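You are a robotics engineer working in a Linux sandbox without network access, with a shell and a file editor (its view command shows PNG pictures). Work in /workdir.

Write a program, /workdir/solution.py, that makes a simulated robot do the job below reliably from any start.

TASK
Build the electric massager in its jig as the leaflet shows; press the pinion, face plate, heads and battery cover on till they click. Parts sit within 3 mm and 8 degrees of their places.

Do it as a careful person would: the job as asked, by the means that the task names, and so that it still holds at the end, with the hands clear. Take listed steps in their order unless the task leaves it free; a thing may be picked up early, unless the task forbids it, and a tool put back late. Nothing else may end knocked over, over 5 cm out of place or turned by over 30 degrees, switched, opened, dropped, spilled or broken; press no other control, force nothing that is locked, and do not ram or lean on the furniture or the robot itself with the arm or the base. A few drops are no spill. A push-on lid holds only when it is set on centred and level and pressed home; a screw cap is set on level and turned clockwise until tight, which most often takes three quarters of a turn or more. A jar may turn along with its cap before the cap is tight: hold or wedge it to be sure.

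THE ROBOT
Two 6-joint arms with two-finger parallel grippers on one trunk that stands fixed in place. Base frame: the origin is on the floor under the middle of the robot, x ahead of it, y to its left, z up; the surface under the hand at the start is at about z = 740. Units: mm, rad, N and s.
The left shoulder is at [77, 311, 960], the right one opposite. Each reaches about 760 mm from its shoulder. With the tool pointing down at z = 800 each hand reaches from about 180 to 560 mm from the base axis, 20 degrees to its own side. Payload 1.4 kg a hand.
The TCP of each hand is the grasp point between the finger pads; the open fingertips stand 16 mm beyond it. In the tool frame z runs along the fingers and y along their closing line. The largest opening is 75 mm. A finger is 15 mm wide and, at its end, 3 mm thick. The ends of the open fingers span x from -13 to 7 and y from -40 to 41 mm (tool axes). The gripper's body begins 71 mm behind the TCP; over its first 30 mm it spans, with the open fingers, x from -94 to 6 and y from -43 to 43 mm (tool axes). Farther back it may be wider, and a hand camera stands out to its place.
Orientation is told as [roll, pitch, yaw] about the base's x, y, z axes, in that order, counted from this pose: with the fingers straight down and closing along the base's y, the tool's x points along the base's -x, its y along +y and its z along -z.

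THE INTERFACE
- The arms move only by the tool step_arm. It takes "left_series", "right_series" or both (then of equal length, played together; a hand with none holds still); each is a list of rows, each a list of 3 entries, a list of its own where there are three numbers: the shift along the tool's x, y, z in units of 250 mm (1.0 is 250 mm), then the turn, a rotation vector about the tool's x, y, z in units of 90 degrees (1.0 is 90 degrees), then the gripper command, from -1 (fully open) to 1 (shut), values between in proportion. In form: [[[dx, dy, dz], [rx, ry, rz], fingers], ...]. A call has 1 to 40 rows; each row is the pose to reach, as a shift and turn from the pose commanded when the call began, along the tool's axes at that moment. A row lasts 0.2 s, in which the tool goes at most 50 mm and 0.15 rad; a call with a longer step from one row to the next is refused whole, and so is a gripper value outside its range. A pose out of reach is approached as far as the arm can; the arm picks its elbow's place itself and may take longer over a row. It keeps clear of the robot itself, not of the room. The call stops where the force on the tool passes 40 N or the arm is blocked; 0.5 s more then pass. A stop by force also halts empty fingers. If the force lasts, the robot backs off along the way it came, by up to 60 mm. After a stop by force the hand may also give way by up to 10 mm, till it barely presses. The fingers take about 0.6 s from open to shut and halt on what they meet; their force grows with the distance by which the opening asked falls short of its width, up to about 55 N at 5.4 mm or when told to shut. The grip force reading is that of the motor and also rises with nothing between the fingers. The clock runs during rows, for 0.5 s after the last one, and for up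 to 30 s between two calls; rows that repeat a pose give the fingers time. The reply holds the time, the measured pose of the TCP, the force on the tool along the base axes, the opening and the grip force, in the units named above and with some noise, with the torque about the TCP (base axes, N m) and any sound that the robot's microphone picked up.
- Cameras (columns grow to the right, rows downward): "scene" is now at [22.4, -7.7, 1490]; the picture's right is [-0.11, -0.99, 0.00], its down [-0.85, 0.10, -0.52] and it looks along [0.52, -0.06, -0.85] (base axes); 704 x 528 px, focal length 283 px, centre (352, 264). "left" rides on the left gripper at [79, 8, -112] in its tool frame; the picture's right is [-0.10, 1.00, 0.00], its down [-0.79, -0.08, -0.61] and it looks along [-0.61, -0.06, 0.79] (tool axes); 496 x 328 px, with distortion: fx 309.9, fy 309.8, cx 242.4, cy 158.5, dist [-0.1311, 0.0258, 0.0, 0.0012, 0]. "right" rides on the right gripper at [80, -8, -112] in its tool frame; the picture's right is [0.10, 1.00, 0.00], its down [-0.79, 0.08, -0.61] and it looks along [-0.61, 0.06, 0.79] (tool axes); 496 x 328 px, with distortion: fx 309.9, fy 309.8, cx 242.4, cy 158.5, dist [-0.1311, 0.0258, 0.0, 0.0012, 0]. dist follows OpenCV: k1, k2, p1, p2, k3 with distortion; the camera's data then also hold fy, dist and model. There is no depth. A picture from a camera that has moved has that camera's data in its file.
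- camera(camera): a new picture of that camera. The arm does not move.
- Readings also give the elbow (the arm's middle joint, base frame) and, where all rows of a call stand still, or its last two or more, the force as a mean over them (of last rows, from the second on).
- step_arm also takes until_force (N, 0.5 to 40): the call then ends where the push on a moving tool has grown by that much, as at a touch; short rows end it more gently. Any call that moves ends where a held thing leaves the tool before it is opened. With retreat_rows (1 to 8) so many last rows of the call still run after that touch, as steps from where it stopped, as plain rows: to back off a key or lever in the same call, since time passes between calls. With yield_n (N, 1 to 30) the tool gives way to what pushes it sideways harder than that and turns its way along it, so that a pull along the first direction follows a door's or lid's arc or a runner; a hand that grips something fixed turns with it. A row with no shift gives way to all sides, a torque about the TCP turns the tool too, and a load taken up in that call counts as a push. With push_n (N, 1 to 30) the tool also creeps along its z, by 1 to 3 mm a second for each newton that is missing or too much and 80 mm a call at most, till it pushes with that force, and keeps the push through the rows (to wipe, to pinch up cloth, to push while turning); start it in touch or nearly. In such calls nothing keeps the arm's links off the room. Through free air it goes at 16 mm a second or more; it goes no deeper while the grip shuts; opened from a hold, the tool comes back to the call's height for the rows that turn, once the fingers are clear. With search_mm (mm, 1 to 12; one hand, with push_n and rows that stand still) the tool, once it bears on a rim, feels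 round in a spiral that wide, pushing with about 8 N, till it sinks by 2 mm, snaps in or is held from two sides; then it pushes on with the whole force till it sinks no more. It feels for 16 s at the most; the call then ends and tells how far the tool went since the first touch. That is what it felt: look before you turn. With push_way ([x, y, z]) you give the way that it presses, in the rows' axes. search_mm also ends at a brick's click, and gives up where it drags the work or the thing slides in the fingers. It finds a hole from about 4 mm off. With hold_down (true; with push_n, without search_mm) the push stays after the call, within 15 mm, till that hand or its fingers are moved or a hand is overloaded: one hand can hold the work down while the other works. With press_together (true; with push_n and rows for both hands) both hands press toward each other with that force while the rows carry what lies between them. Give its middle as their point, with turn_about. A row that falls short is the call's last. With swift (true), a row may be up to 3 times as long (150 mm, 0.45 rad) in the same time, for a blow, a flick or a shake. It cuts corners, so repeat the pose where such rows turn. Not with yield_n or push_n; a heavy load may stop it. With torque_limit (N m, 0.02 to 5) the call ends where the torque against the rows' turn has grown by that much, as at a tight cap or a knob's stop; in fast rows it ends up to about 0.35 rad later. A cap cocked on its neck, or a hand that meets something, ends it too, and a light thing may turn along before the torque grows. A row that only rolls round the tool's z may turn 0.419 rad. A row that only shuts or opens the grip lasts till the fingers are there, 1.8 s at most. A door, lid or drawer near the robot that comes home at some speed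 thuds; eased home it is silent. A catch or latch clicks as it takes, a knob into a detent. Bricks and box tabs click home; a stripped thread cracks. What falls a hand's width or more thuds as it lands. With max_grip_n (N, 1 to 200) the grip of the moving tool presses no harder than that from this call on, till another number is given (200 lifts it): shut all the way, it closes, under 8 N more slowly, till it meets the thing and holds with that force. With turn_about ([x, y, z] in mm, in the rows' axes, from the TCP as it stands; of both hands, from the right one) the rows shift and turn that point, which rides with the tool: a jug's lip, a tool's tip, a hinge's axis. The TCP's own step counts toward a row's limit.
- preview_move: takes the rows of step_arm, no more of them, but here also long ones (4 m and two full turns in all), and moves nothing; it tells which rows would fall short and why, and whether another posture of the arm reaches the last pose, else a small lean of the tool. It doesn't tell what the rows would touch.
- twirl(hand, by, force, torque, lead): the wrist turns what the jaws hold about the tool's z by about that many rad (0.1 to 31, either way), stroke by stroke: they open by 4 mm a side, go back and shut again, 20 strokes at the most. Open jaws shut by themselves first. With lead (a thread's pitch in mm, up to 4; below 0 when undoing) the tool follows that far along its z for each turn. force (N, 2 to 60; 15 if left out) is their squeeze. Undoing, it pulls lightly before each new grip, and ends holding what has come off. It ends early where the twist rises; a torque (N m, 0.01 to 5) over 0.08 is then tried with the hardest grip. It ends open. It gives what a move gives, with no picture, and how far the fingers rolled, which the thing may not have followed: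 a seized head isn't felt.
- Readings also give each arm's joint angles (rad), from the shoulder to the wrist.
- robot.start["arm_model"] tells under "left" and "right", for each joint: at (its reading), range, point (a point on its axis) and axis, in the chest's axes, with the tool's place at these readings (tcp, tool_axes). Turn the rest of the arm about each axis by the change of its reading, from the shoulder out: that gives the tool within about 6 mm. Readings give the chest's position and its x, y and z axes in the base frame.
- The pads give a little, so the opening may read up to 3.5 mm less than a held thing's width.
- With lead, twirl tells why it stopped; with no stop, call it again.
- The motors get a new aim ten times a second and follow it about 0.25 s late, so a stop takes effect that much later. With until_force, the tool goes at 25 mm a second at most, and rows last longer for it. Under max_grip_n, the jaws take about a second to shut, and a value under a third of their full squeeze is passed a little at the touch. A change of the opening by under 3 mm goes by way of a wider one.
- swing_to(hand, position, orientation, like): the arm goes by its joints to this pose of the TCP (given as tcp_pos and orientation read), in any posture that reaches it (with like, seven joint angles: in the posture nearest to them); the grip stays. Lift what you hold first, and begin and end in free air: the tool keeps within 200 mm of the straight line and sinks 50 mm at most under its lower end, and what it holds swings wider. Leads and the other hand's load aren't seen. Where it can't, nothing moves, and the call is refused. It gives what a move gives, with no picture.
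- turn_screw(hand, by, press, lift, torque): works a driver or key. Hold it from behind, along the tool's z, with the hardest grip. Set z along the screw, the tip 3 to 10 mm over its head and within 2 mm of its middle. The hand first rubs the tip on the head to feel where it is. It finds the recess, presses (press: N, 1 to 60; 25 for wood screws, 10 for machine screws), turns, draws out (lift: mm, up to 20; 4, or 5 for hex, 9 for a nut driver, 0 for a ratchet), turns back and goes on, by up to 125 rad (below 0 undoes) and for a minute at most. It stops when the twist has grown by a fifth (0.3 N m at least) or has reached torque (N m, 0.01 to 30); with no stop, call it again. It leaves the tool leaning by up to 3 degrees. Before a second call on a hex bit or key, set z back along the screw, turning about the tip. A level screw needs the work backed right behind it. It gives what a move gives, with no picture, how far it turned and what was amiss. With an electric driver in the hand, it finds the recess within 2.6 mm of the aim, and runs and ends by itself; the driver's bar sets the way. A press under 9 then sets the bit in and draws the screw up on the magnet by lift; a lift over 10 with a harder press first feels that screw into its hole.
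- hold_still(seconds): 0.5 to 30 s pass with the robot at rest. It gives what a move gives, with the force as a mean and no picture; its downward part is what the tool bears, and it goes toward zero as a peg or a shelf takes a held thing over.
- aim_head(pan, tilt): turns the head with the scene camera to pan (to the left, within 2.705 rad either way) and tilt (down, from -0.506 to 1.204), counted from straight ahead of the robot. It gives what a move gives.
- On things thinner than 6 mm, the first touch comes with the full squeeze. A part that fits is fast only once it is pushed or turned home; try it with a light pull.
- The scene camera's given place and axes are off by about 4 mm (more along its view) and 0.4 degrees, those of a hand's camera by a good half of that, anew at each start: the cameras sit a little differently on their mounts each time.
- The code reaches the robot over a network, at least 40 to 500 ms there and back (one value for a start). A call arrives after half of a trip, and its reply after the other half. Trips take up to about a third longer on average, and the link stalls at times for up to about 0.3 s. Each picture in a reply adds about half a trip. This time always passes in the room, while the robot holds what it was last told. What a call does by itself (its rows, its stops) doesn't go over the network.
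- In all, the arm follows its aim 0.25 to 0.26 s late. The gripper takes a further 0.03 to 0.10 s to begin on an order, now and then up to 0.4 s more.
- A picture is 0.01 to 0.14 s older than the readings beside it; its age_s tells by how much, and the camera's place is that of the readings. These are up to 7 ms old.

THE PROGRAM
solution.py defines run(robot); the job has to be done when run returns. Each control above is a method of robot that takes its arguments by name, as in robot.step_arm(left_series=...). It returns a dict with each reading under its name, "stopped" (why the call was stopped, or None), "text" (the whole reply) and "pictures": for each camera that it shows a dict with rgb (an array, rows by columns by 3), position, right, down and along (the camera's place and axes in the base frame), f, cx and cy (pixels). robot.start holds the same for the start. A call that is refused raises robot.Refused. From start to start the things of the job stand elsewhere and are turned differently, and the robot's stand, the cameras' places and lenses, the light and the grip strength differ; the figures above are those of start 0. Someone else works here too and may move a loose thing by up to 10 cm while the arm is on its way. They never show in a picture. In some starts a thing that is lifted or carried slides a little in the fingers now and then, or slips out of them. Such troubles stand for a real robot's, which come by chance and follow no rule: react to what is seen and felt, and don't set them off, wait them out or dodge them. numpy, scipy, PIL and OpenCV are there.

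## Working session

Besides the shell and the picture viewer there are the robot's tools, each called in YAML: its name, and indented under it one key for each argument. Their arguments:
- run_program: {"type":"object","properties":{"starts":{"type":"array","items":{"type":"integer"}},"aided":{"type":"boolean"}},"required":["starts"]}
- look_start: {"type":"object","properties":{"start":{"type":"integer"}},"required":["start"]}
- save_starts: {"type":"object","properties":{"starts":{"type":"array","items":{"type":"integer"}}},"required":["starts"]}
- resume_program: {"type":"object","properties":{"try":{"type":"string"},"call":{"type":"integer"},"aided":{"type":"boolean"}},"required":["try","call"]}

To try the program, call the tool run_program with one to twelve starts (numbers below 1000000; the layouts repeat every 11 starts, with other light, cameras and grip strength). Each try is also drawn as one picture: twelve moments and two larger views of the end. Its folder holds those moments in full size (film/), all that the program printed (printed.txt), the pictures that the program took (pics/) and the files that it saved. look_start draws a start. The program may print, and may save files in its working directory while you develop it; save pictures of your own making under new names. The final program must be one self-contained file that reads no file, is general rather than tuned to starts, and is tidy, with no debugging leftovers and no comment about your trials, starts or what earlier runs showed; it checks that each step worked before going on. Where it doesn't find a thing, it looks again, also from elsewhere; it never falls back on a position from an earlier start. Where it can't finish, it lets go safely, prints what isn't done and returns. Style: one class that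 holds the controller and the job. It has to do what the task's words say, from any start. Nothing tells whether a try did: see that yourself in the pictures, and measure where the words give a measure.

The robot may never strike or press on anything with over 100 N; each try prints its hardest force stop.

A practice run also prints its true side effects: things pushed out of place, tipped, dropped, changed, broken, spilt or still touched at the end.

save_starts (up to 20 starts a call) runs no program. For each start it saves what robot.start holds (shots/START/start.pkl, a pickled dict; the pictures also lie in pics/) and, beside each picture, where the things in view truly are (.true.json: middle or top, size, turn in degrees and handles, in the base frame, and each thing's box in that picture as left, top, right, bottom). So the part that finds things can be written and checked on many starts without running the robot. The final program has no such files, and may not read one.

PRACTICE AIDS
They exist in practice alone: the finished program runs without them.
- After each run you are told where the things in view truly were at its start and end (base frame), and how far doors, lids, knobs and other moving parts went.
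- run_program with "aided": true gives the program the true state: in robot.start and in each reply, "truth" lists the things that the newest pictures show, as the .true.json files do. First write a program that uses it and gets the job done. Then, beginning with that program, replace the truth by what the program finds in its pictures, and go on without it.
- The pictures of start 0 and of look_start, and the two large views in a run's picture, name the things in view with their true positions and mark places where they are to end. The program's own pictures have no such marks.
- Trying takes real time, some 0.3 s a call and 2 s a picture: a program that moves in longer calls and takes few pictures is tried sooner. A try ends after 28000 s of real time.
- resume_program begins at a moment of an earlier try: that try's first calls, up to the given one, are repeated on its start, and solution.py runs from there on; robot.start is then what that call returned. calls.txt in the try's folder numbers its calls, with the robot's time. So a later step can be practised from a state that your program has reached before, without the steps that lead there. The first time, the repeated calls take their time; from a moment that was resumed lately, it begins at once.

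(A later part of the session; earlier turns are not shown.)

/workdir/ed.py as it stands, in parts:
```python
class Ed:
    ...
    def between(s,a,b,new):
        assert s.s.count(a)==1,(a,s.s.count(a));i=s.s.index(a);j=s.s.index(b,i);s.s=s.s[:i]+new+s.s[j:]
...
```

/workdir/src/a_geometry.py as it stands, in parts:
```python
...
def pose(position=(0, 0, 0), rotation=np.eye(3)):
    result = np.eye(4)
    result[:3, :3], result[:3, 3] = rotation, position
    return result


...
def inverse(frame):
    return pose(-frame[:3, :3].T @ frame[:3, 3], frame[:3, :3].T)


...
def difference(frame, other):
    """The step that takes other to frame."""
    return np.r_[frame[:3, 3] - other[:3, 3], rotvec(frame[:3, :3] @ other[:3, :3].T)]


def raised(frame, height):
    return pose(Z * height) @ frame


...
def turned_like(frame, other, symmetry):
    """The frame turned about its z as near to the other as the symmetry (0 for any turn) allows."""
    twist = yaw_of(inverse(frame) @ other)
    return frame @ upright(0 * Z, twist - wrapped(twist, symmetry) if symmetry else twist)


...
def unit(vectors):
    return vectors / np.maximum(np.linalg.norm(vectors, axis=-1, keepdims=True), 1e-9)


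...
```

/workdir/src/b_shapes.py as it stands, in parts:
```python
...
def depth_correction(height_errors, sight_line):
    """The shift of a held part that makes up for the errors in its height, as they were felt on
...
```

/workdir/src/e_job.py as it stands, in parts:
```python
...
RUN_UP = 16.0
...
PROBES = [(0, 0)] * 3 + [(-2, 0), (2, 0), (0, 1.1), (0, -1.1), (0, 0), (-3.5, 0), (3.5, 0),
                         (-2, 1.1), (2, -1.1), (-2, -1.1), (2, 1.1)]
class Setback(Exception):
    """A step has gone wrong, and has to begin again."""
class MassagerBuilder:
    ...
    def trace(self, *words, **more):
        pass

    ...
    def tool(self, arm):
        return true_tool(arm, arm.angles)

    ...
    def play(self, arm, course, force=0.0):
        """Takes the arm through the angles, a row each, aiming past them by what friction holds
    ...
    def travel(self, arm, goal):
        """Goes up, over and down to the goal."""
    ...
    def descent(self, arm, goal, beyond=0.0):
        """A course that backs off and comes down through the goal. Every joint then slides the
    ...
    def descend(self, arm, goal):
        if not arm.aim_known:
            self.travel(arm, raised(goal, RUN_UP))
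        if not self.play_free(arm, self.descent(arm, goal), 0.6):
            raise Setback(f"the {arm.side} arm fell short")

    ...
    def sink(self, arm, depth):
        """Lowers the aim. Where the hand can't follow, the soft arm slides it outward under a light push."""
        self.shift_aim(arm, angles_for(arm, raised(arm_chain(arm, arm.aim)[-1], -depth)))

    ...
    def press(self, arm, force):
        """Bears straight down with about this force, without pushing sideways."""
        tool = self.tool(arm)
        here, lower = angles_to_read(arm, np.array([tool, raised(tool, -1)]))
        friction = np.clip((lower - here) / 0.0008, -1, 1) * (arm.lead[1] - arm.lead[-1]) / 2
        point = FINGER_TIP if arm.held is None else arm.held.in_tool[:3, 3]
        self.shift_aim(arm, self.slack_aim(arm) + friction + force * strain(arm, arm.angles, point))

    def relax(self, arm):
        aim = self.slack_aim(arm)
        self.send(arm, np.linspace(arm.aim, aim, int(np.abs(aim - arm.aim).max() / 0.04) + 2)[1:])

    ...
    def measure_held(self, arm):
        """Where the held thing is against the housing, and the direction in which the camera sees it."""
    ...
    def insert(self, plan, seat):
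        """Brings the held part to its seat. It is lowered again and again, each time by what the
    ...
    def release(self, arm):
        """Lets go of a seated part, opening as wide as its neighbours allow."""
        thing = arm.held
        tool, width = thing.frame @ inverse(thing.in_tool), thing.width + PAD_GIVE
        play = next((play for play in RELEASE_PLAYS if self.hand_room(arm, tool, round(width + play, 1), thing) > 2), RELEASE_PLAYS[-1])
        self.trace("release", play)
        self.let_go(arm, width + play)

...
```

```bash
cd /workdir && sed -n 540,775p src/e_job.py
```

```text
                weight = np.linalg.inv(floor + np.linalg.inv(sighting.information + 1e-6 * np.eye(6)))
                if len(self.sightings) > 4 and sighting is not self.sightings[-1]:
                    weight = weight / (1 + miss @ weight @ miss / 60)
                trust, pull = trust + rates.T @ weight @ rates, pull + rates.T @ weight @ miss
            step = np.linalg.solve(trust, pull)
            left.errors, right.errors = left.errors + step[:21], right.errors + step[21:42]
            self.jig = nudged(self.jig, level @ step[42:])

    # ------------------------------------------------------------ planning

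    def room(self, points, but=None, table=True):
        """How far the points are from the table and all that stands on it, up to 30 mm."""
        least = min(30.0, points[:, 2].min() - TABLE + 3) if table else 30.0
        for frame, solids in self.bodies(but, bulk=True):
            local = carry(inverse(frame), points)
            local = local[clearance(local, [bounds_of(solids)]) < least]
            if len(local):
                least = min(least, clearance(local, solids).min())
        return least

    def hand_room(self, arm, tool, gap, but):
        """The room round the hand at this frame and on its way down to it."""
        fingers, body = carry(tool, finger_points(gap)), carry(tool, body_points(arm.mount))
        fingers = np.vstack([fingers, fingers[::3] + 8 * Z, fingers[1::3] + 25 * Z])
        return min(self.room(fingers, but), self.room(body, but) / 2)

    def jig_shown(self, arm, tool, gap, thing, seat):
        """How many samples of the jig's edges the camera sees while the tool holds the thing just over its seat."""
        above = pose(Z * (thing.part.clear + 3))
        seen, whole, _ = self.jig_in(self.imagined_view(arm, above @ tool, gap, [(above @ seat, thing.part.shape.solids, 2.0)]))
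        return visible_edges(seen, whole, self.jig)[1].sum()

    def recalled(self, measure, arm, tool, gap, thing, *more):
        """What the measure gives for the hand at this frame, worked out once for each plan."""
        key = (measure.__name__, arm.side, gap, id(thing), *tool[:3].round(2).ravel())
        if key not in self.measured:
            self.measured[key] = measure(arm, tool, gap, thing, *more)
        return self.measured[key]

    def reach_ease(self, arm, tools):
        """How well the arm gets to these frames from above."""
        return np.minimum(ease_of(arm, tools), 3 * ease_of(arm, raised(tools, HOVER_HEIGHT)) + 0.5)

    def appeal(self, arm, tools, weight):
        """How good it is for the arm to take or leave a part at these frames of the tool."""
        lean, ease = np.pi - tilt_of(tools), self.reach_ease(arm, tools)
        result = weight * np.sqrt(ease.clip(0)) - 0.3 * np.abs(lean - 0.4) - 4 * np.maximum(lean - 0.55, 0) ** 2
        for tool in self.tried:
            result -= 0.3 * (np.linalg.norm((tools - tool)[..., :3, :] * [100, 100, 100, 0.5], axis=(-2, -1)) < 40)
        return np.where((ease > 0) & (lean < 0.98), result, -np.inf)

    def best_transfer(self, thing, source, goals, holds, seated=False):
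        """The best way to take a thing with one of the holds from the source to one of the goals, or None."""
        grasps = np.vstack([hold.frames for hold in holds])
        owners = [hold for hold in holds for _ in hold.frames]
        costs = np.concatenate([hold.costs + seated * hold.risk for hold in holds])
        tilts = tilt_of(goals)[:, None]
        costs = costs + (tilts - tilts.min()) / (np.ptp(tilts) + 0.01) - (not seated)
        hopes = np.array([self.appeal(arm, source @ grasps, 1) + self.appeal(arm, goals[:, None] @ grasps, 1 + seated) - costs
                          for arm in self.arms])
        best = None
        for index in np.argsort(-hopes, axis=None)[:np.isfinite(hopes).sum()]:
            which, end, number = np.unravel_index(index, hopes.shape)
            arm, hold, grasp, merit = self.arms[which], owners[number], grasps[number], hopes[which, end, number]
            if best and best.merit >= merit - 0.02:
                break
            at_goal = self.recalled(self.hand_room, arm, raised(goals[end] @ grasp, 1), hold.width + RELEASE_PLAYS[-1], thing)
            at_source = at_goal > 0.5 and self.recalled(self.hand_room, arm, source @ grasp, hold.width + PICK_PLAY, thing)
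            merit -= 0.3 * (max(0, 4 - at_goal) + max(0, 3 - at_source))
            if at_source > 0 and seated:
                merit -= max(0, 155 - self.recalled(self.jig_shown, arm, goals[end] @ grasp, hold.width, thing, goals[end])) / 40
            if at_source > 0 and (best is None or merit > best.merit):
                best = Record(arm=arm, thing=thing, seated=seated, hold=hold, grasp=grasp, source=source, goal=goals[end], merit=merit)
                self.trace(vars(best).update(lean=np.pi - tilt_of(np.array([source, goals[end]]) @ grasp), room=(at_source, at_goal), shown=seated and self.jig_shown(arm, goals[end] @ grasp, hold.width, thing, goals[end])), when=False)
        return best

    def best_move(self, thing, source, goal, seated=False):
        """The best way to take a thing from the source to the goal, or to a frame as good as that; or None."""
        part = thing.part
        if is_tipped(source):
            return self.best_transfer(thing, source, goal[None], [waist_grip(part, spin) for _, spin in stances(part, source)])
        source = upright(source[:3, 3], yaw_of(source) if part.symmetry else 0.0)
        goal = upright(goal[:3, 3], yaw_of(goal) if part.symmetry else 0.0)
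        return self.best_transfer(thing, source, spun(goal, np.arange(0, 6.2, part.symmetry or YAWS[1])), part.grips, seated)

    def best_turn(self, thing, source):
        """The best way to stand a fallen thing up, or to lay it on its side if it is upside down; or None."""
        part, plans = thing.part, []
        place, side = carry(source, Z * part.fallen.waist), part.fallen.tilts[0]
        for tilt, spin in stances(part, source):
            tilts = np.linspace(0, part.fallen.rights_itself, 6) if tilt < side + 0.5 else side + np.radians([0, 6, 12])
            goals = np.array([resting(part, place, heading, tilt, spin) for heading in YAWS[::2] for tilt in tilts])
            plans.append(self.best_transfer(thing, source, goals, [waist_grip(part, spin)]))
        return max(filter(None, plans), key=lambda plan: plan.merit, default=None)

    def best_step(self, thing, source, seat):
        return self.best_turn(thing, source) if is_tipped(source) else self.best_move(thing, source, seat, True)

    def free_spots(self, thing):
        """Places amid where things have lain, with room to set this one down, and that room."""
        outline = ConvexHull(self.on_table + [self.jig[:2, 3] + [-150, side] for side in (-150, 150)]).equations
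        spots = table_grid((250, -700), (650, 700), 20.0).reshape(-1, 3)
        spots = spots[(spots[:, :2] @ outline[:, :2].T + outline[:, 2]).max(1) < 0]
        free = np.min([clearance(carry(inverse(frame), spots + 4 * Z), solids) for frame, solids in self.bodies(thing, True)], 0)
        free -= thing.part.radius
        return spots[free > 12], free[free > 12]

    def best_relay(self, thing, seat):
        """The best way to set a thing down where it can be gripped well for its seat, or None."""
        spots, free = self.free_spots(thing)
        stretch = sum(np.abs(np.linalg.norm((spots - self.nearest_arm(frame).base)[:, :2], axis=1) - 440) for frame in (thing.frame, seat))
        cost = stretch - 4 * np.minimum(free, 70) + np.maximum(0, 200 - np.linalg.norm(spots - self.jig[:3, 3], axis=1))
        yaws = YAWS[::3] if is_tipped(thing.frame) else YAWS[:18:2] if thing.part.symmetry == np.pi else (0.0,)
        best = None
            if not np.isfinite(cost).any() or (best and (best.merit > GOOD_MERIT or tried > 3)):
                break
            spot = spots[np.argmin(cost)]
            cost[np.linalg.norm(spots - spot, axis=1) < 70] = np.inf
            for yaw in yaws:
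                middle = settled(thing.part, upright(spot, yaw) @ pose(-thing.frame[:3, 3]) @ thing.frame)
                first = self.best_move(thing, thing.frame, middle)
                second = first and self.best_step(thing, middle, seat)
                if second:
                    first.merit = second.merit + 0.1 * (first.merit - 3)
                    best = first if not best or first.merit > best.merit else best
        return best

    def best_plan(self, part, seat):
        """How to get one of the loose parts of this kind to the seat, or nearer to it; or None."""
        self.measured = {}
        plans = [self.best_step(thing, thing.frame, seat) for thing in self.loose(part)]
        best = max(filter(None, plans), key=lambda plan: plan.merit, default=None)
        if best and (best.merit > GOOD_MERIT or best.thing.relays > 1):
            return best
        for thing in self.loose(part):
            relay = self.best_relay(thing, seat)
            if relay and (not best or relay.merit > best.merit + 0.35):
                return relay
        return best

    def clearing_plan(self, thing):
        """How to move the nearest neighbour of a thing that can't be gripped out of the way; or None."""
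        others = [other for other in self.things if other is not thing and not other.seated]
        for other in sorted(others, key=lambda other: np.linalg.norm((other.frame - thing.frame)[:2, 3]) + 60 * other.relays)[:2]:
            plan = self.best_relay(other, self.jig @ other.part.seats[0])
            if plan:
                return plan
        return None

    def best_touch(self, thing, points):
        """An arm, and the tool's axes with which its shut fingertips get to all the points; or None."""
        options = []
        for arm in self.arms:
            heading = np.arctan2(*(points[0] - arm.base)[1::-1])
            ways = list(itertools.product(np.radians(np.arange(-40, 41, 10)), np.radians(np.arange(20, 61, 5)), (0, -0.5, 0.5, -1, 1)))
            axes = [leaning(heading + swing, lean) @ turn(Z * roll) for swing, lean, roll in ways]
            ease = np.min([self.reach_ease(arm, np.array([touching(point, own) for own in axes])) for point in points], 0)
            options += [(np.sqrt(value) - 0.5 * lean - 0.2 * abs(roll) - 0.2 * abs(swing), arm, own)
                        for value, own, (swing, lean, roll) in zip(ease, axes, ways) if value > 0]
        for _, arm, axes in sorted(options, key=lambda option: -option[0]):
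            if all(self.hand_room(arm, touching(point, axes), 0.0, thing) > 2 for point in points):
                return arm, axes
        return None

    # ------------------------------------------------------------ picking

    def grasp_at(self, plan):
        """The tool's frame for the planned grasp on the thing as it now stands."""
        frame, middle = turned_like(plan.thing.frame, plan.source, plan.thing.part.symmetry), Z * plan.hold.low
        moved = upright(carry(frame, middle), yaw_of(frame @ inverse(plan.source))) @ pose(-carry(plan.source, middle))
        return moved @ plan.source @ plan.grasp

    def pick(self, plan):
        arm, hold, thing, part = plan.arm, plan.hold, plan.thing, plan.thing.part
        self.trace("PLAN", part.name, plan.seated, arm.side, hold.width, np.degrees(plan.lean), plan.shown, plan.room, plan.merit, plan.source[:2, 3], plan.goal[:2, 3], np.degrees(tilt_of(np.array([plan.source, plan.goal]))))
        hover = max(TABLE + HOVER_HEIGHT, carry(thing.frame, part.outline)[:, 2].max() + 9)
        self.go(arm, raised(self.grasp_at(plan), hover - self.underside(arm, self.grasp_at(plan))), hold.width + PICK_PLAY)
        view = self.look(arm)
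        self.keep_in_sight(thing, view, 14)
        self.take_stock(view, thing.frame[:3, 3], 110, thing)
        moved = difference(turned_like(thing.frame, plan.source, part.symmetry), plan.source)
        if np.linalg.norm(moved[:2]) > 20 or np.linalg.norm(moved[3:]) > 0.4:
            raise Setback(f"the {part.name} doesn't lie as it was thought to")
        if self.hand_room(arm, self.grasp_at(plan), hold.width + PICK_PLAY, thing) < -2:
            raise Setback(f"there is no room to grip the {part.name}")
        for allowance in (1.0, 1.3, 1.6, 1.9, 2.2):
            self.descend(arm, self.grasp_at(plan))
            view = self.look(arm)
            self.keep_in_sight(thing, view, 5)
            miss = difference(self.grasp_at(plan), view.tool)
            across = miss[:3] @ view.tool[:3, 1]
            self.trace("grasp miss", miss)
            along = np.linalg.norm(miss[:2] - across * view.tool[:2, 1])
            if max(abs(across) / 2, abs(miss[2]) / hold.leeway, along / (1.4 * hold.leeway)) < allowance:
                break
        if np.linalg.norm(miss[:3]) > 6:
            raise Setback(f"the hand doesn't get to the {part.name}")
        self.set_gap(arm, 0.0)
        self.trace("gripped", arm.gap, self.reply[arm.side + "_grasp_force"])
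        misfit = abs(arm.gap + PAD_GIVE - hold.width)
        if part is COVER and 1.1 < misfit < 3 and not thing.turned:
            thing.frame, thing.turned = thing.frame @ upright(0 * Z, np.pi / 2), True
            raise Setback("the cover lies the other way round")
        if misfit > 2.5:
            raise Setback(f"the {part.name} isn't gripped well")
        thing.in_tool = thing.as_gripped = squared_up(inverse(view.tool) @ thing.frame, hold)
        thing.width, thing.taken_at = arm.gap, self.grasp_at(plan)
        arm.held = thing

    def set_down(self, arm, goal):
        """Stands the held thing on the table, with the tool about at the goal."""
        thing = arm.held
        self.travel(arm, raised(goal, HOVER_HEIGHT))
        self.descend(arm, raised(goal, TABLE + 4 - self.underside(arm, goal)))
        for _ in range(5):
            before = self.tool(arm)[2, 3]
            self.sink(arm, 5)
            if before - self.tool(arm)[2, 3] < 2 and self.underside(arm, self.tool(arm)) < TABLE + 4:
                break
        thing.frame = settled(thing.part, self.tool(arm) @ thing.in_tool)
        self.trace("set down", (self.tool(arm) @ thing.in_tool)[:3, 3], self.underside(arm, self.tool(arm)), self.reply[arm.side + "_contact_force"])
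        self.let_go(arm, thing.width + PICK_PLAY)
        self.keep_in_sight(thing, self.look(arm), 10)

    def draw_in(self, plate):
        """Draws the face plate nearer, with the shut fingertips hooked in one of its holes."""
        centre = plate.frame[:3, 3]
        inward = unit((self.nearest_arm(plate.frame).base - centre) * [1, 1, 0])
        outline = np.vstack([ring(PLATE.radius, z)[:, :3] for z in (4, 20)]) + centre
        pulls = [(length * np.cos(angle) - 10 * abs(angle), turn(Z * angle) @ inward * length)
                 for angle in np.radians(np.arange(-50, 51, 10)) for length in range(30, 101, 10)
                 if all(self.room(outline + turn(Z * angle) @ inward * way, plate) > 5 for way in range(10, length + 1, 10))]

        def hook():
            return max(carry(plate.frame, np.c_[PINS, [4] * 4]), key=lambda hole: hole @ pull) - 3 * inward
```

```bash
cd /workdir && cat src/b_shapes.py
```

```text
# ---------------------------------------------------------------- the shapes
# A part's frame is at the middle of its foot, z up. A shape has edges(eye), solids, and the
# period: the turn about z after which it looks the same (0 if any turn will do).


def shape(edges, solids, period=0.0):
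    return Record(edges=edges, solids=solids, period=period)


def tooth_turns(form):
    """The turns at which a toothed shape has to be tried."""
    return np.arange(4) * form.period / 4 if 0 < form.period < 1 else (0.0,)


def facing(edges, eye):
    """How squarely each sample of a level outline faces the eye, from -1 to 1."""
    return (unit(edges[:, :2]) * unit(eye[:2] - edges[:, :2])).sum(1)


def teeth(count, root, tip, z, tone=0):
    half = np.pi / count
    corners = [np.array([r * np.cos(angle), r * np.sin(angle), z])
               for k in range(count + 1)
               for r, angle in zip((root, tip, tip, root), (2 * k + np.array([-0.65, -0.22, 0.22, 0.65])) * half)]
    return np.vstack([line(a, b, np.cross(unit(b - a), Z), tone, 9) for a, b in zip(corners[:4 * count], corners[1:])])


def rounded_edge(eye, start, end, radius, faces):
    """The outline that a rounded edge between two faces (their normals) shows to the eye."""
    start, end = np.array(start, float), np.array(end, float)
    along = unit(end - start)
    to_eye = (eye - start) - along * ((eye - start) @ along)
    share = min(1.0, radius / np.linalg.norm(to_eye))
    for side in (-1, 1):
        out = unit(to_eye) * share + side * np.sqrt(1 - share ** 2) * np.cross(along, unit(to_eye))
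        if all(out @ face >= 0 for face in faces):
            return line(start + out * radius, end + out * radius, out)
    return np.zeros((0, 10))


SIGNS = list(itertools.product((-1, 1), repeat=2))
PINS = [(-18.0 * a, -18.0 * b) for a, b in SIGNS]


def upright_corners(eye, x, y, low, high, radius):
    return np.vstack([rounded_edge(eye, (a * (x - radius), b * (y - radius), low),
                                   (a * (x - radius), b * (y - radius), high), radius, (a * X, b * Y))
                      for a, b in SIGNS])


def wheel_shape(count, root, tip, top, open_top):
    """A toothed disc with an upright hub, and a bore from below."""
    toothed = [teeth(count, root, tip, z) for z in (4.8, 0)]
    blurred = [ring((root + tip) / 2, z, spacing=1.5) for z in (4.8, 0)]
    crown = ring(5.55, top, spacing=1.3)
    bores = [ring(2.05, z, tone=-1) for z in (0, top)[:1 + open_top]]

    def edges(eye):
        near, far = (toothed if np.linalg.norm(eye) < 270 else blurred)[::1 if eye[2] > 0 else -1]
        return np.vstack([near[np.abs(facing(near, eye) + 0.15) > 0.2], far[facing(far, eye) > 0.35],
                          flanks(eye, tip - 0.3, 0.3, 4.6, spacing=1.0), crown[facing(crown, eye) * eye[2] < 0],
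                          flanks(eye, 6, 5.8, top - 1.2, spacing=1.2)] + bores)

    return shape(edges, [cylinder(root, 0, 4.8), cylinder(5.95, 0, top - 0.3)], 2 * np.pi / count)


def motor_shape():
    fixed = np.vstack([ring(11.5, 29.45), ring(11.95, 4.3), ring(11.7, 0.2),
                       ring(4, 30.25, spacing=1.2), ring(1.7, 39.1)])
    return shape(lambda eye: np.vstack([fixed, flanks(eye, 11.95, 2, 28), flanks(eye, 2, 32, 39, spacing=1.0)]),
                 [cylinder(11.95, 0, 29.35), cylinder(2, 0, 39)])


def head_shape():
    nubs = [(8.55 * np.cos(angle), 8.55 * np.sin(angle)) for angle in np.arange(7) * 2 * np.pi / 7]
    fixed = np.vstack([ring(13, 0.3, spacing=1.2), ring(13, 9.7), ring(6.3, 0, tone=-1, spacing=1.0)]
                      + [ring(1.4, 23.7, x, y, 1)[::2] for x, y in nubs])

    def edges(eye):
        cones = [line(foot[:3], tip[:3], foot[6:9], spacing=2.8) for x, y in nubs
                 for foot, tip in zip(flanks(eye, 3.3, 9.7, 10.7, x, y), flanks(eye, 1.4, 22.7, 23.7, x, y))]
        return np.vstack([fixed, flanks(eye, 13, 1, 9, spacing=1.0)] + cones)

    solids = [cylinder(radius, 9.7, top, x, y) for x, y in nubs + [(0, 0)] for radius, top in ((1.5, 23.5), (2.4, 16.5))]
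    return shape(edges, [cylinder(13, 0, 9.7)] + solids, 2 * np.pi / 7)


def plate_shape():
    fixed = np.vstack([ring(47, 7.8, tone=1), ring(47, 4.4), ring(7.05, 19), ring(7.9, 7.8)]
                      + [ring(6.63, 7.8, x, y, spacing=1.5) for x, y in PINS])
    return shape(lambda eye: np.vstack([fixed, flanks(eye, 7.9, 8.5, 18)]),
                 [cylinder(47, 4.4, 7.8), cylinder(44, 0, 4.4), cylinder(7.9, 0, 18.7)], np.pi / 2)


def battery_shape():
    label = rectangle(-5.7, 5.7, -14.2, 14.2, 18.15, 0.5, 1)

    def edges(eye):
        level = [rounded_edge(eye, middle - length, middle + length, 1.6, (a * out, b * Z))
                 for a, b in SIGNS for out, width, length in ((X, 7.4, 18 * Y), (Y, 19.3, 6 * X))
                 for middle in [a * width * out + (8.9 + 7.3 * b) * Z]]
        return np.vstack([label, upright_corners(eye, 9, 20.9, 2, 16, 3.2)] + level)

    return shape(edges, [block(-8.5, 8.5, -19, 19, 0.5, 17.4), block(-7, 7, -20.4, 20.4, 0.5, 17.4)], np.pi)


def switch_shape():
    fixed = np.vstack([rectangle(-7.6, 7.6, -20.45, 20.45, 11.55, 2), rectangle(-7.35, 7.35, -20.5, 20.5, 0.2, 2),
                       ring(3, 17.75), rectangle(-4.6, 4.6, -4.6, 4.6, 14.8, 0.8, 1, 1.5)]
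                      + [rectangle(-3.6, 3.6, y - 3.4, y + 3.4, 12.2, 0.5, -1, 1.5) for y in (-13.1, 13.1)])
    return shape(lambda eye: np.vstack([fixed, flanks(eye, 3, 15, 17.2, spacing=1), upright_corners(eye, 8, 21, 1, 9, 2.2)]),
                 [block(-7.6, 7.6, -20.45, 20.45, 0, 11.55), block(-4.6, 4.6, -4.6, 4.6, 0, 14.8), cylinder(3, 0, 17.75)], np.pi)


def cover_shape():
    fixed = np.vstack([rectangle(-27.15, 27.15, -28.05, 28.05, 0, 4.8), rectangle(-26.85, 26.85, -27.85, 27.85, 20.8, 4.8),
                       rectangle(-25.3, 25.3, -25.9, 25.9, 0, 4.8, -1), ring(6.3, 22.1, spacing=1.2)])
    return shape(lambda eye: np.vstack([fixed, upright_corners(eye, 27.1, 28.1, 1, 19, 4.8)]),
                 [block(-26.85, 26.85, -24.5, 24.5, 0, 20.8), block(-23.7, 23.7, -27.7, 27.7, 0, 20.8)], np.pi)


def jig_shapes():
    """The jig's base, the housing that lies loose in it, and the two as one. Their frame is on
    the table under the cup, with the battery bay towards -y."""
    posts = [(30.7, 43.9), (-30.7, 43.9), (48.6, -22.6), (-48.6, -22.6)]
    base = np.vstack([rectangle(-62, 62, -124, 68, 7.6, 10, 0, 3)] + [ring(6, 38.9, x, y) for x, y in posts]
                     + [ring(4.3, 9.4, x, y, -1) for x in (-50.1, 50.1) for y in (56.15, -112.2)])
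    housing = np.vstack(
        [ring(47, 60, tone=1), ring(44.45, 60, tone=-1), ring(12.5, 37, tone=-1),
         rectangle(-25, 25, -101.2, -53.1, 42.9, 2.5, 1), rectangle(-21.65, 21.65, -75.75, -56.45, 42.9, 1.5, -1),
         rectangle(-21.65, 21.65, -97.8, -80.5, 42.9, 1.5, -1)]
        + [ring(6, 47.2, x, y, 1) for x, y in PINS] + [ring(1.4, 63.2, x, y) for x, y in PINS])

    def base_edges(eye):
        return np.vstack([base] + [flanks(eye, 6, 14, 36, x, y, 0, 2) for x, y in posts])

    def housing_edges(eye):
        return np.vstack([housing, flanks(eye, 47, 38, 58)] + [flanks(eye, 2, 50, 61, x, y) for x, y in PINS])

    solids = ([cylinder(47, 15, 60, bore=44.45), cylinder(47, 15, 37), cylinder(40, 7.6, 15),
               block(-27, 27, -104, -40, 22, 38), block(-25, 25, -101.2, -53.1, 30, 42.9),
               block(-40, 40, -100, -72, 7.6, 22), block(-62, 62, -124, 68, 0, 7.6)]
              + [cylinder(6, 7.6, 38.9, x, y) for x, y in posts] + [cylinder(5, 22, 31, x, -86) for x in (-33.8, 33.8)]
              + [cylinder(radius, 30, top, x, y) for x, y in PINS for radius, top in ((6, 47.2), (2, 63))])
    return (shape(base_edges, solids), shape(housing_edges, solids),
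            shape(lambda eye: np.vstack([base_edges(eye), housing_edges(eye)]), solids))


def with_plate(form):
    """The housing's shape once the face plate covers its cup."""
    plate = np.vstack([ring(47, 63.4, tone=1), ring(47, 60), ring(7.05, 74.6), ring(7.9, 63.4)])
    return shape(lambda eye: np.vstack([form.edges(eye), plate, flanks(eye, 7.9, 64, 73.5)]),
                 form.solids + [cylinder(47, 59, 63.4), cylinder(7.9, 59, 74.3)])


BASE, HOUSING, JIG = jig_shapes()


# ---------------------------------------------------------------- the hand (tool frame)

FINGER_APEX = np.array([7.0, 0, 15.3])
FINGER_TIP = np.array([1.5, 0, 15.6])
FINGER_PAD = np.array([1.5, 0, 11.5])
# Cuts through a finger: z, the x of its near and far side, and how thick it is at each.
FINGER_CUTS = np.array([[16, 7, -4.3, 1.8, 1.8], [1.3, 6.3, -18, 4.8, 3], [-12, 5.7, -30, 7.6, 4],
                        [-50, 6, -64, 23.2, 15], [-71, 6, -84, 28, 28]])
HAND_BODY = [(-94, 6, -45, 45, -101, -71), (-80, -8, -36, 36, -200, -101), (6, 80, -22, 22, -150, -125)]


def finger_cut(z, gap, side, cuts=FINGER_CUTS):
    """The four corners of a finger's cut at z."""
    near, far, thick_near, thick_far = (np.interp(-z, -cuts[:, 0], column) for column in cuts.T[1:])
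    return np.array([(x, side * (gap / 2 + out), z) for x, out in ((near, 0), (near, thick_near), (far, thick_far), (far, 0))])


@functools.cache
def hand_solids(gap):
    fingers = [hull(np.vstack([finger_cut(z, gap, side) for z in span]))
               for side in (-1, 1) for span in ((16, 1.3, -12), (-12, -50, -71))]
    return fingers + [block(*box) for box in HAND_BODY] + [block(-60, 8, -75, 75, -80, -60)]


@functools.cache
def finger_points(gap):
    """Points on the fingers' convex hulls, close together near the tips."""
    points = []
    for side, z in itertools.product((-1, 1), np.r_[16:-14:-2.5, -16:-72:-6]):
        corners = finger_cut(z, gap, side, FINGER_CUTS[[0, 3, 4]] + [0, 0, 0, 0.7, 0.7])
        for a, b in zip(corners, np.roll(corners, 1, 0)):
            count = int(np.linalg.norm(b - a) / (3 if z > -15 else 9)) + 1
            points.append(a + np.arange(count)[:, None] / count * (b - a))
    return np.vstack(points)


def body_points(mount):
    """Points on the hand's body and on its camera."""
    boxes = [np.array(list(itertools.product(*(np.linspace(box[k], box[k + 1], 3) for k in (0, 2, 4))))) for box in HAND_BODY]
    camera = itertools.product((-21, 0, 21), (-21, 0, 21), (-23, 1))
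    return np.vstack(boxes + [carry(mount, list(camera))])


def finger_shape(gap):
    """The fingers' outlines as their own camera sees them."""
    outer = [(6.94, 1.49, 15), (5.58, 7.57, -11.96), (5.9, 23.19, -50)]
    inner = [(-4.24, 0, 15.93), (-17.95, 0.06, 1.33), (-45, 1.85, -29)]
    lines = []
    for side in (-1, 1):
        for corners, way in ((outer, side), (inner, -side)):
            corners = [(x, side * (gap / 2 + out), z) for x, out, z in corners]
            lines += [line(a, b, way * Y, -1, 3) for a, b in zip(corners, corners[1:])]
    fixed = np.vstack(lines)
    return shape(lambda eye: fixed, [])


def fit_fingers(views, mount):
    """Where a camera on this mount sees the fingers, against where they should be."""
    own = [Record(**{**vars(view), "frame": mount, "blockers": [], "shape": finger_shape(view.gap)}) for view in views]
    start = pose(np.median([best_shifts(view, view.shape, np.eye(4), 13, 1)[0][1][:3, 3] for view in own], 0))
    return fit(None, own, start, np.eye(4), trust_of(1, 1, 1, 0.05, 0.05, 0.05), (4, 3, 2, 2, 1.5, 1, 1, 0.8)).frame


def leaning(yaw, lean):
    """The tool's axes when it leans from straight down towards the heading yaw."""
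    return turn(Z * yaw) @ turn(Y * (np.pi - lean))


def touching(point, axes):
    """The frame of a tool with these axes whose shut fingertips touch the point."""
    return pose(point - axes @ FINGER_APEX, axes)


def grasp_frame(low, yaw, lean, ahead):
    """The tool's frame in the frame of a standing part that it holds."""
    axes = leaning(yaw, lean)
    position = ahead * np.array([np.cos(yaw), np.sin(yaw), 0]) - axes @ FINGER_TIP
    position[2] = low - (axes @ FINGER_APEX)[2]
    return pose(position, axes)


def squared_up(in_tool, hold):
    """A part's frame in the tool once the pads have closed on it, and so centred and turned it."""
    across = in_tool[1, :3] * [1, 1, 0]
    if hold.flat:
        across = np.round(across)
    rotation = turn(np.cross(in_tool[:3, :3] @ unit(across), Y)) @ in_tool[:3, :3]
    middle = Z * (hold.low + 3)
    return pose(carry(in_tool, middle) * [1, 0, 1] - rotation @ middle, rotation)


def held_trust(tool, part, slack):
    """The information matrix of a held part's frame. It can slide only along the pads."""
    axes = block_diag(tool[:3, :3], tool[:3, :3])
    spread = axes @ np.linalg.inv(trust_of(1.2 * slack, 0.5, 1.2 * slack, 0.6, 0.9 * slack, 0.6)) @ axes.T
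    spread[5, 5] += 0.0 if part.symmetry == np.pi else 0.01
    return np.linalg.inv(spread)


def depth_correction(height_errors, sight_line):
    """The shift of a held part that makes up for the errors in its height, as they were felt on
    landing. The camera is least sure of its distance, so they are put down mostly to that."""
    if not height_errors:
        return np.zeros(3)
    error = np.median(height_errors)
    along = np.clip(error * sight_line[2] / (sight_line[2] ** 2 + 0.12), -4, 4)
    return along * sight_line * [1, 1, 0] + error * Z


# ---------------------------------------------------------------- the parts

TABLE = 740.0
LEANS = np.radians([10, 15, 20, 25, 30, 35, 40, 44, 47, 50])
YAWS = np.radians(np.arange(0, 360, 10))


def mark(height, radii, red, blue, bright=30, share=0.5, rim=0.0, badge=None):
    """What gives a part away from above: a level ring between the radii, at least this share of
    which has a colour (log ratios of red and blue to green, least brightness), a round rim, and a
    badge: points on its top that are yellower than some points round them."""
    return Record(height=height, radii=radii, red=red, blue=blue, bright=bright, share=share, rim=rim, badge=badge)


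def grip(width, low, yaw=None, aheads=(1.0,), leeway=1.3, risk=0.0):
    """A way to hold a standing part: its width there, the fingertips' height over its foot, the
    hand's yaw (modulo half a turn; None if any), how far past its middle the fingertips may be,
    how far off they may be, and how much it counts against this grip to seat the part with it."""
    ways = list(itertools.product(YAWS if yaw is None else (yaw, yaw + np.pi), LEANS, aheads))
    return Record(width=width, low=low, flat=yaw is not None, leeway=leeway, risk=risk,
                  frames=np.array([grasp_frame(low, *way) for way in ways]), costs=0.01 * np.abs(ways)[:, 2])


def falls(waist, tilts, rights_itself, spins=(0.0,), looks=None):
    """How a part may lie once it has fallen over: the height of its widest place, the tilts and the spins at
    which it comes to rest, the tilt from which it drops back on its foot, and its colours if they aren't
    those of its mark."""
    return Record(waist=waist, tilts=np.radians(tilts), rights_itself=np.radians(rights_itself), spins=spins, looks=looks)


def part(name, form, looks, grips, seats, fallen, entry, inside, press, clear=None, press_at=None, symmetry=0.0, bulk=None):
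    """seats: its places in the jig's frame. entry: how high over a seat it meets what it goes on.
    inside: the height under which it is surely on its way in. press: the height under which it may
    be pressed, and the most force. clear: the height over which it may move sideways. press_at: where
    a fingertip can press it, if it has to click. symmetry: the turn after which it fits again.
    bulk: solids for the hand to keep clear of."""
    outline = np.vstack([form.edges(200 * unit(np.array([a, b, z])))[:, :3] for a, b in SIGNS for z in (-1, 1)])
    return Record(name=name, shape=form, mark=looks, grips=grips, seats=seats, fallen=fallen, entry=entry, inside=inside,
                  press=press, clear=clear or entry, press_at=press_at, symmetry=symmetry, bulk=bulk or form.solids,
                  outline=outline[ConvexHull(outline).vertices], height=outline[:, 2].max(),
                  radius=np.linalg.norm(outline[:, :2], axis=1).max())


CUP_MARK = mark(48, (0, 45), (0.04, 0.6), (0.1, 0.9), 50)
GREY = mark(0, None, (-0.06, 0.25), (-0.35, 0.15), 0)
MOTOR = part("motor", motor_shape(),
             mark(29.5, (5.5, 10), (-0.12, 0.25), (-0.35, 0.15), rim=11.5, badge=(ring(3.2, 30), ring(8, 29.5))),
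             [grip(24, 23)], [upright((0, 0, 16.3))], falls(18, [90], 22, looks=GREY), 20.7, 15, (22, 4))
PINION = part("pinion", wheel_shape(12, 8.8, 9.95, 11.95, True), mark(6, (0, 8), (0.18, 0.7), (-2.5, -0.55), rim=9.4),
              [grip(12, 7.3, aheads=(3.7,))], [upright((0, 0, 47.2))], falls(2.4, [109, 180], 48),
              8.5, 5, (3, 10), press_at=(0, 0, 12))
GEAR = part("gear", wheel_shape(22, 16.15, 17.5, 25.75, False), mark(4.8, (0, 15), (-0.08, 0.22), (-0.35, 0.05), 90, rim=16.8),
            [grip(12, 13, leeway=2.5)], [upright((x, y, 47.2)) for x, y in PINS], falls(2.4, [116, 180], 50), 16, 11.5, (17.5, 4))
PLATE = part("face plate", plate_shape(), mark(7.8, (0, 44), (-0.1, 0.18), (-0.2, 0.15), 105, rim=47),
             [grip(16, 9, leeway=1.8)], [upright((0, 0, 55.6))], falls(4, [], 0),
             13.2, 10, (5, 14), press_at=(0, 0, 19), symmetry=np.pi / 2)
HEAD = part("head", head_shape(), mark(11, (0, 11), (0.35, 1.1), (0.0, 0.45)),
            [grip(26, 2.5, aheads=(3.0,), leeway=1.6)], [upright((x, y, 65.5)) for x, y in PINS],
            falls(5, [103, 180], 40, (0.0, 0.3, 0.6)), 7.7, 5.2, (7.5, 18), press_at=(0, 0, 23),
            bulk=[cylinder(13, 0, 10), cylinder(11.5, 0, 24)])
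SWITCH = part("switch", switch_shape(), mark(17, (0, 2.5), (0.35, 2.5), (-0.6, 0.15), share=0.35),
              [grip(16, 6.5, 0.5 * np.pi), grip(42, 6.5, 0.0)], [upright((0, -89.15, 38), np.pi / 2)],
              falls(6, [90], 35, looks=GREY), 5, 2.5, (6.5, 4), symmetry=np.pi)
BATTERY = part("battery", battery_shape(),
               mark(14, (0, 21), (-2.5, -0.25), (0.08, 1.2), share=0.1,
                    badge=(rectangle(-4, 4, -12, 12, 18.15, 0), np.vstack([line((-5, y, 17.6), (5, y, 17.6), Y) for y in (-17.5, 17.5)]))),
               [grip(18, 11, 0.5 * np.pi, leeway=2.0, risk=1.0), grip(42, 11, 0.0, leeway=2.0)],
               [upright((0, -66.1, 38), np.pi / 2)], falls(9, [90, 180], 28, (0.0, np.pi / 2)), 5, 2.5, (6.5, 4), symmetry=np.pi)
COVER = part("battery cover", cover_shape(), mark(20.8, (8, 27), (0.06, 0.42), (0.03, 0.55), 80, badge=(ring(3, 22.1), ring(14, 20.8))),
             [grip(54, 14, 0.5 * np.pi, (1.0, -12.0, -20.0), 2.0), grip(56, 14, 0.0, (1.0, -12.0, -20.0), 2.0)],
             [upright((0, -77.15, 38), np.pi / 2)], falls(10.4, [90, 180], 40, (0.0, np.pi / 2)),
             5, 3, (7.5, 22), clear=22, press_at=(0, 14, 20.8), symmetry=np.pi)
LEAFLET_ORDER = [MOTOR, PINION, GEAR, PLATE, HEAD, SWITCH, BATTERY, COVER]
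PLAINEST_FIRST = [COVER, PLATE, HEAD, BATTERY, GEAR, SWITCH, PINION, MOTOR]


def is_tipped(frame):
    return tilt_of(frame) > 0.7


def lowest(part, frame):
    return carry(frame, part.outline)[:, 2].min()


def resting(part, place, heading, tilt, spin):
    """The frame of a part on the table with its waist over the place, spun about its own z
    and then tilted towards the heading."""
    rotation = turn(Z * heading) @ turn(Y * tilt) @ turn(Z * spin)
    frame = pose(place - part.fallen.waist * rotation[:, 2], rotation)
    return raised(frame, TABLE - lowest(part, frame))


def settled(part, frame):
    """The frame at which a part comes to rest if it is let go on the table at this one."""
    tilt, fallen = tilt_of(frame), part.fallen
    rest = min(fallen.tilts if tilt > fallen.rights_itself + 0.15 else (), key=lambda rest: abs(rest - tilt), default=0.0)
    rotation = turn(unit(np.cross(Z, frame[:3, 2])) * (rest - tilt)) @ frame[:3, :3]
    frame = pose(carry(frame, Z * fallen.waist) - fallen.waist * rotation[:, 2], rotation)
    return raised(frame, TABLE - (lowest(part, frame) if rest else frame[2, 3]))


def stances(part, frame):
    """The tilts and spins with which a fallen part is at this frame and can be gripped along its tilt's axis."""
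    spins = np.arange(0, 6.2, np.pi / 2 if part.symmetry else np.pi / 6)
    if not part.symmetry and tilt_of(frame) < 2.6:
        spins = np.array([np.arctan2(frame[2, 1], -frame[2, 0])])
    for spin, tilted in zip(spins, spun(frame, -spins)):
        tilt = np.arctan2(-tilted[2, 0], tilted[2, 2]) % (2 * np.pi)
        if abs(tilted[2, 1]) < 0.3 and tilt < np.pi + 0.3:
            yield tilt, spin


def waist_grip(part, spin):
    """The way to hold a fallen part: by its waist, from any side round its tilt's axis."""
    frames = [pose(Z * part.fallen.waist, leaning(yaw - spin, lean)) @ pose(-FINGER_PAD)
              for yaw in (0, np.pi) for lean in np.radians(np.arange(-180, 180, 4))]
    return Record(width=round(np.ptp(part.outline @ turn(-Z * spin) @ Y)), low=part.fallen.waist, flat=bool(part.symmetry),
                  leeway=1.3, risk=0.0, frames=np.array(frames), costs=np.zeros(len(frames)))
```

```bash
cd /workdir && python3 - <<'EOF'
from ed import Ed
with Ed('e_job.py') as e:
    e.between("    def insert(self, plan, seat):", "    def release(self, arm):", '''    def insert(self, plan, seat):
        """Brings the held part to its seat. It is lowered again and again, each time by what the
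        last landing has taught, till it goes in."""
        arm, thing, part = plan.arm, plan.thing, plan.thing.part
        seat = turned_like(seat, plan.goal @ plan.grasp @ thing.in_tool, part.symmetry)
        above = part.clear + 3
        self.travel(arm, raised(seat, above + 10) @ inverse(thing.in_tool))
        outward = unit((seat[:3, 3] - arm.base) * [1, 1, 0])
        bias, probe, height_errors, swept = -0.7 * outward, np.zeros(3), [], None
        hovers, tries, latched = 0, 0, self.latched
        while True:
            frame, sight_line = self.measure_held(arm)
            if swept is not None and abs(frame[2, 3] - seat[2, 3] - part.entry) < 3.5:
                height_errors.append(seat[2, 3] + part.entry - frame[2, 3])
            frame = pose(depth_correction(height_errors, sight_line)) @ frame
            seat = turned_like(seat, frame, part.symmetry)
            offset = frame @ inverse(self.tool(arm) @ thing.in_tool)
            miss = (frame[:3, 3] - seat[:3, 3]) * [1, 1, 0]
            self.trace("align", difference(frame, seat), depth_correction(height_errors, sight_line))
            if swept is not None:
                bias = np.clip(bias - 0.6 * (miss - 1.25 * swept - probe), -4, 4)
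                self.relax(arm)
            elif hovers == 0 or (hovers < 4 and np.linalg.norm(miss) > 2):
                hovers += 1
                self.descend(arm, inverse(offset) @ raised(seat, above) @ inverse(thing.in_tool))
                continue
            if part.press_at and self.latched > latched:
                break
            if tries == len(PROBES):
                raise Setback(f"the {part.name} won't go in")
            ahead = unit(sight_line * [1, 1, 0])
            probe = np.array(PROBES[tries]) @ [ahead, np.cross(Z, ahead)]
            goal = inverse(offset) @ pose(bias + probe) @ raised(seat, above) @ inverse(thing.in_tool)
            self.trace("try", bias, probe)
            swept = self.lower(arm, goal, lambda: (offset @ self.tool(arm) @ thing.in_tool - seat)[:3, 3], 14 + 4 * (tries // 2))
            tries += 1
            if swept is None:
                break
        thing.frame, thing.seated = seat, True

    def lower(self, arm, goal, off_seat, most_force):
        """Lowers the held part from the goal on to its seat and presses it home. Gives None if it
        has gone in, else how far it slid sideways on what it met."""
        if not arm.aim_known:
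            self.travel(arm, raised(goal, RUN_UP))
        part, latched = arm.held.part, self.latched
        self.play(arm, self.descent(arm, goal, part.clear + 3 - max(part.entry - 7, -1)))
        landed = off_seat()
        self.trace("lowered", landed, self.reply[arm.side + "_contact_force"])
        if part.inside < landed[2] < part.entry + 3.5:
            self.sink(arm, 4)
            self.trace("urged", off_seat(), self.reply[arm.side + "_contact_force"])
        swept = (off_seat() - landed) * [1, 1, 0]
        if 1 < off_seat()[2] < part.inside + 0.5 and self.latched == latched:
            self.sink(arm, off_seat()[2] + 2)
            self.trace("home", off_seat(), self.reply[arm.side + "_contact_force"])
        below, most, pressed = *part.press, 0
        for force in range(min(6, most), min(most, most_force) + 1, 4):
            if off_seat()[2] < below:
                self.press(arm, pressed := force)
                self.trace("pressed", off_seat(), self.reply[arm.side + "_contact_force"], force)
            if self.latched > latched:
                break
        if not part.press_at:
            return None if off_seat()[2] < 2.0 and np.linalg.norm(off_seat()[:2]) < 4 else swept
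        if pressed > 6 and self.latched == latched:
            self.press(arm, 3)
            self.trace("eased", off_seat(), self.reply[arm.side + "_contact_force"])
        return None if self.latched > latched else swept

''')
EOF
cat ed.py; cat devwrap.py
```

```text
class Ed:
    def __init__(s,p): s.p='/workdir/src/'+p;s.s=open(s.p).read()
    def rep(s,a,b,n=1):
        assert s.s.count(a)==n,(a,s.s.count(a));s.s=s.s.replace(a,b)
    def between(s,a,b,new):
        assert s.s.count(a)==1,(a,s.s.count(a));i=s.s.index(a);j=s.s.index(b,i);s.s=s.s[:i]+new+s.s[j:]
    def __enter__(s): return s
    def __exit__(s,t,*a):
        if t is None: open(s.p,'w').write(s.s)
import re,core,pickle,time,os,traceback,sys
from core import *
import truth as T
KIND={'nylon gear':GEAR,'switch module':SWITCH,'battery pack':BATTERY,'small motor':MOTOR,'brass pinion':PINION,'massage head':HEAD,'battery cover':COVER,'face plate':PLATE}
class Recorder:
    def __init__(s,robot):
        s.robot=robot;s.start=robot.start;s.Refused=robot.Refused;s.f=open('rec.pkl','wb');s.n=0;pickle.dump(('start',{},robot.start),s.f)
    def __getattr__(s,name):
        def call(**kw):
            r=getattr(s.robot,name)(**kw);s.n+=1;s.last=r;pickle.dump((name,kw,r),s.f);s.f.flush();return r
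        return call
def records(folder):
    with open(folder+'/rec.pkl','rb') as f:
        while True:
            try: yield pickle.load(f)
            except EOFError: return
class Done(Exception): pass
class Replay:
    def __init__(s,folder):
        s.it=records(folder);s.start=next(s.it)[2];s.n=0;s.Refused=RuntimeError
    def __getattr__(s,name):
        def call(**kw):
            try: n,k,r=next(s.it)
            except StopIteration: raise Done('end of record')
            s.n+=1
            if n!=name or k.get('camera')!=kw.get('camera'): raise Done(f'diverged at {s.n}: {name} vs {n}')
            return r
        return call
def fmt(w):
    if isinstance(w,np.ndarray) and w.shape==(6,): w=np.r_[w[:3],np.degrees(w[3:])]
    if isinstance(w,(np.ndarray,list,tuple)): return '['+' '.join(fmt(x) for x in (w.tolist() if isinstance(w,np.ndarray) else w))+']'
    if isinstance(w,(float,np.floating)): return f'{w:.2f}' if abs(w)<1 else f'{w:.1f}'
    return str(w)
def overlay(view,items,scale=3,size=420,pad=25):
    im=cv2.resize(view.rgb.astype(np.uint8)[...,::-1],None,fx=scale,fy=scale,interpolation=cv2.INTER_CUBIC);allp=[]
    for form,frame in items:
        e,seen=visible_edges(view,form,frame)
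        allp.append(project(view,carry(frame,e[:,:3])));e=e[seen]
        if not len(e): continue
        px,al,ac=edges_in_picture(view,e,frame)
        off,w=nearest_edges(edge_profiles(view,px,al,ac,e[:,9],3),1.0)
        for p,o,ww in zip(px,off,w):
            col=(0,255,0) if abs(o)<0.6 and ww>0.3 else (0,0,255) if ww>0.3 else (255,128,0)
            cv2.circle(im,tuple(np.round(((p+.5)*scale-.5)*16).astype(int)),14,col,-1,cv2.LINE_AA,4)
    if pad is not None:
        p=allp[0];a=np.maximum((p.min(0)-pad)*scale,0).astype(int);b=np.maximum((p.max(0)+pad)*scale,a+9).astype(int)
        if a[0]<im.shape[1]-5 and a[1]<im.shape[0]-5: im=im[a[1]:b[1],a[0]:b[0]]
    if view.rgb.shape[0]==328: im=im[::-1,::-1]
    k=size/max(im.shape[:2]);return cv2.resize(im,None,fx=k,fy=k,interpolation=cv2.INTER_AREA if k<1 else cv2.INTER_CUBIC)
class Dev(MassagerBuilder):
    out='.'
    def trace(s,*words,text=False,views=None,found=None,form=None,when=True):
        if not when: return
        if words[0]=='RECOVER':
            a=words[1];words=('RECOVER',a.held.part.name,a.gap,a.held.width,s.tool(a)[:3,3])
        extra=''
        if text: extra=' | '+' / '.join(l for l in s.reply['text'].split('\n') if not re.match(r'(left|right)_[a-z_ ]+:|time_s|chest|head pan|(left|right) joints allow',l))
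        with open(s.out+'/trace.txt','a') as f: print(f"{s.robot.n:3d} t{s.reply['time_s']:.0f}",*map(fmt,words),extra,file=f)
        if views:
            os.makedirs(s.out+'/ov',exist_ok=True)
            for k,v in enumerate(views): cv2.imwrite(f'{s.out}/ov/{s.robot.n:03d}_{k}.jpg',overlay(v,[(form,found.frame)]+([(JIG,s.jig)] if form is not JIG else [])))
def go(robot,cls=Dev):
    t0=time.time();c0=time.process_time();r=Recorder(robot)
    try: cls(r).build()
    except Exception: print(traceback.format_exc()[-900:])
    print('calls',r.n,'real %.0f cpu %.0f'%(time.time()-t0,time.process_time()-c0))
class SyncTest(Dev):
    def build(s):
        for arm in s.arms:
            s.park(arm);s.trace('parked',((arm.aim-arm.angles)*1000).tolist())
            for k in range(2):
                # a false belief about the aim, as after a stop
                arm.aim=arm.aim+np.array([0.01,-0.015,0.02,0.01,0,0.02]);arm.aim_known=False;arm.parked=False
                s.travel(arm,pose(arm.base+[330,0,-100],leaning(0.2,0.4)));s.trace('there',((arm.aim-arm.angles)*1000).tolist())
                s.park(arm);s.trace('parked',((arm.aim-arm.angles)*1000).tolist())
        print(open('trace.txt').read())
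class Dropper(Dev):
    """drops each of the kinds once from the top of its climb"""
    done=()
    kinds=()
    def insert(s,plan,seat):
        arm,part=plan.arm,plan.thing.part
        if part.name not in s.done and part.name in s.kinds:
            s.done+=(part.name,)
            up=s.climb(arm,s.tool(arm));s.follow(arm,up)
            s.trace('DROP',part.name,s.tool(arm)[:3,3])
            arm.asked_gap=plan.hold.width+10
            held,arm.held=arm.held,None
            s.follow(arm,[pose([0,15,0])@up[-1]@pose(0*Z,turn(Y*0.25))],12.0)
            held.frame=s.tool(arm)@held.in_tool;s.forget(held);s.dropped.add(part.name)
            raise Setback('dropped on purpose')
        super().insert(plan,seat)
class Scatter(Dev):
    """drops every part somewhere, then records views of them (aided: with the truth)"""
    def dump(s,view,tag):
        s.views.append(dict(n=s.robot.n,tag=tag,rgb=view.rgb.astype('uint8'),frame=view.frame,focal=view.focal,centre=view.centre,lens=view.lens,tool=view.tool,gap=view.gap,side=view.arm.side,
              other=(s.tool(s.other(view.arm)),s.other(view.arm).gap),jig=s.jig,leaflet=s.leaflet,things=[],truth=s.robot.last.get('truth')))
    def build(s):
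        s.views=[];rng=np.random.default_rng(int(os.getcwd().split('start')[-1]));s.prepare();drops=[]
        for thing in list(s.things):
            try:
                s.measured={};s.tried=[]
                spots,free=s.free_spots(thing)
                far=np.min([np.linalg.norm((spots-d[1])[:,:2],axis=1) for d in drops]+[np.full(len(spots),100)],0)
                cost=np.abs(np.min([np.linalg.norm((spots-a.base)[:,:2],axis=1) for a in s.arms],0)-420)/3-np.minimum(free,60)-far+np.linalg.norm(spots-thing.frame[:3,3],axis=1)/8
                plan=s.best_move(thing,thing.frame,upright(spots[np.argmin(cost)],yaw_of(thing.frame)))
                if not plan: continue
                s.pick(plan);arm=plan.arm;goal=raised(plan.goal@plan.grasp,115)
                tilts=[nudged(goal,np.r_[0,0,0,rng.normal(0,0.45,2),0]) for _ in range(12)]
                goal=next((t for t in tilts if ease_of(arm,t)>0.2),goal)
                s.travel(arm,goal);arm.held=None;s.set_gap(arm,plan.hold.width+12)
                drops.append((thing.part.name,plan.goal[:3,3],np.degrees(tilt_of(goal@thing.in_tool))));s.trace('DROP',*drops[-1]);s.forget(thing)
            except Setback as e: s.trace('SETBACK',e);s.recover()
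        seen={}
        def stock(view,*a):
            s.dump(view,'far')
            for t in s.robot.last.get('truth') or []: seen[t['name'],round(t['centre'][0]/6),round(t['centre'][1]/6)]=t
        s.take_stock=stock;s.search(lambda:len(s.views)>=14,s.jig[:3,3]-[100,0,0],300)
        for t in seen.values():
            if t['name'] not in KIND: continue
            place=np.array([*t['centre'][:2],TABLE+8]);arm=s.nearest_arm(pose(place));heading=np.arctan2(*(place-arm.base)[1::-1])
            for lean,h,sw in ((0.7,45,rng.uniform(-0.6,0.6)),(0.4,45,rng.uniform(-0.9,0.9))):
                tool=pose(place+Z*(h+10),leaning(heading+sw,lean))
                if ease_of(arm,tool)>0 and s.hand_room(arm,tool,40,None)>8:
                    with contextlib.suppress(Setback): s.go(arm,tool,{COVER.name:68,BATTERY.name:54}.get(KIND[t['name']].name,40));s.dump(s.look(arm),t['name'])
        for arm in s.arms: s.park(arm)
        pickle.dump(s.views,open('views.pkl','wb'));pickle.dump(drops,open('drops.pkl','wb'))
```

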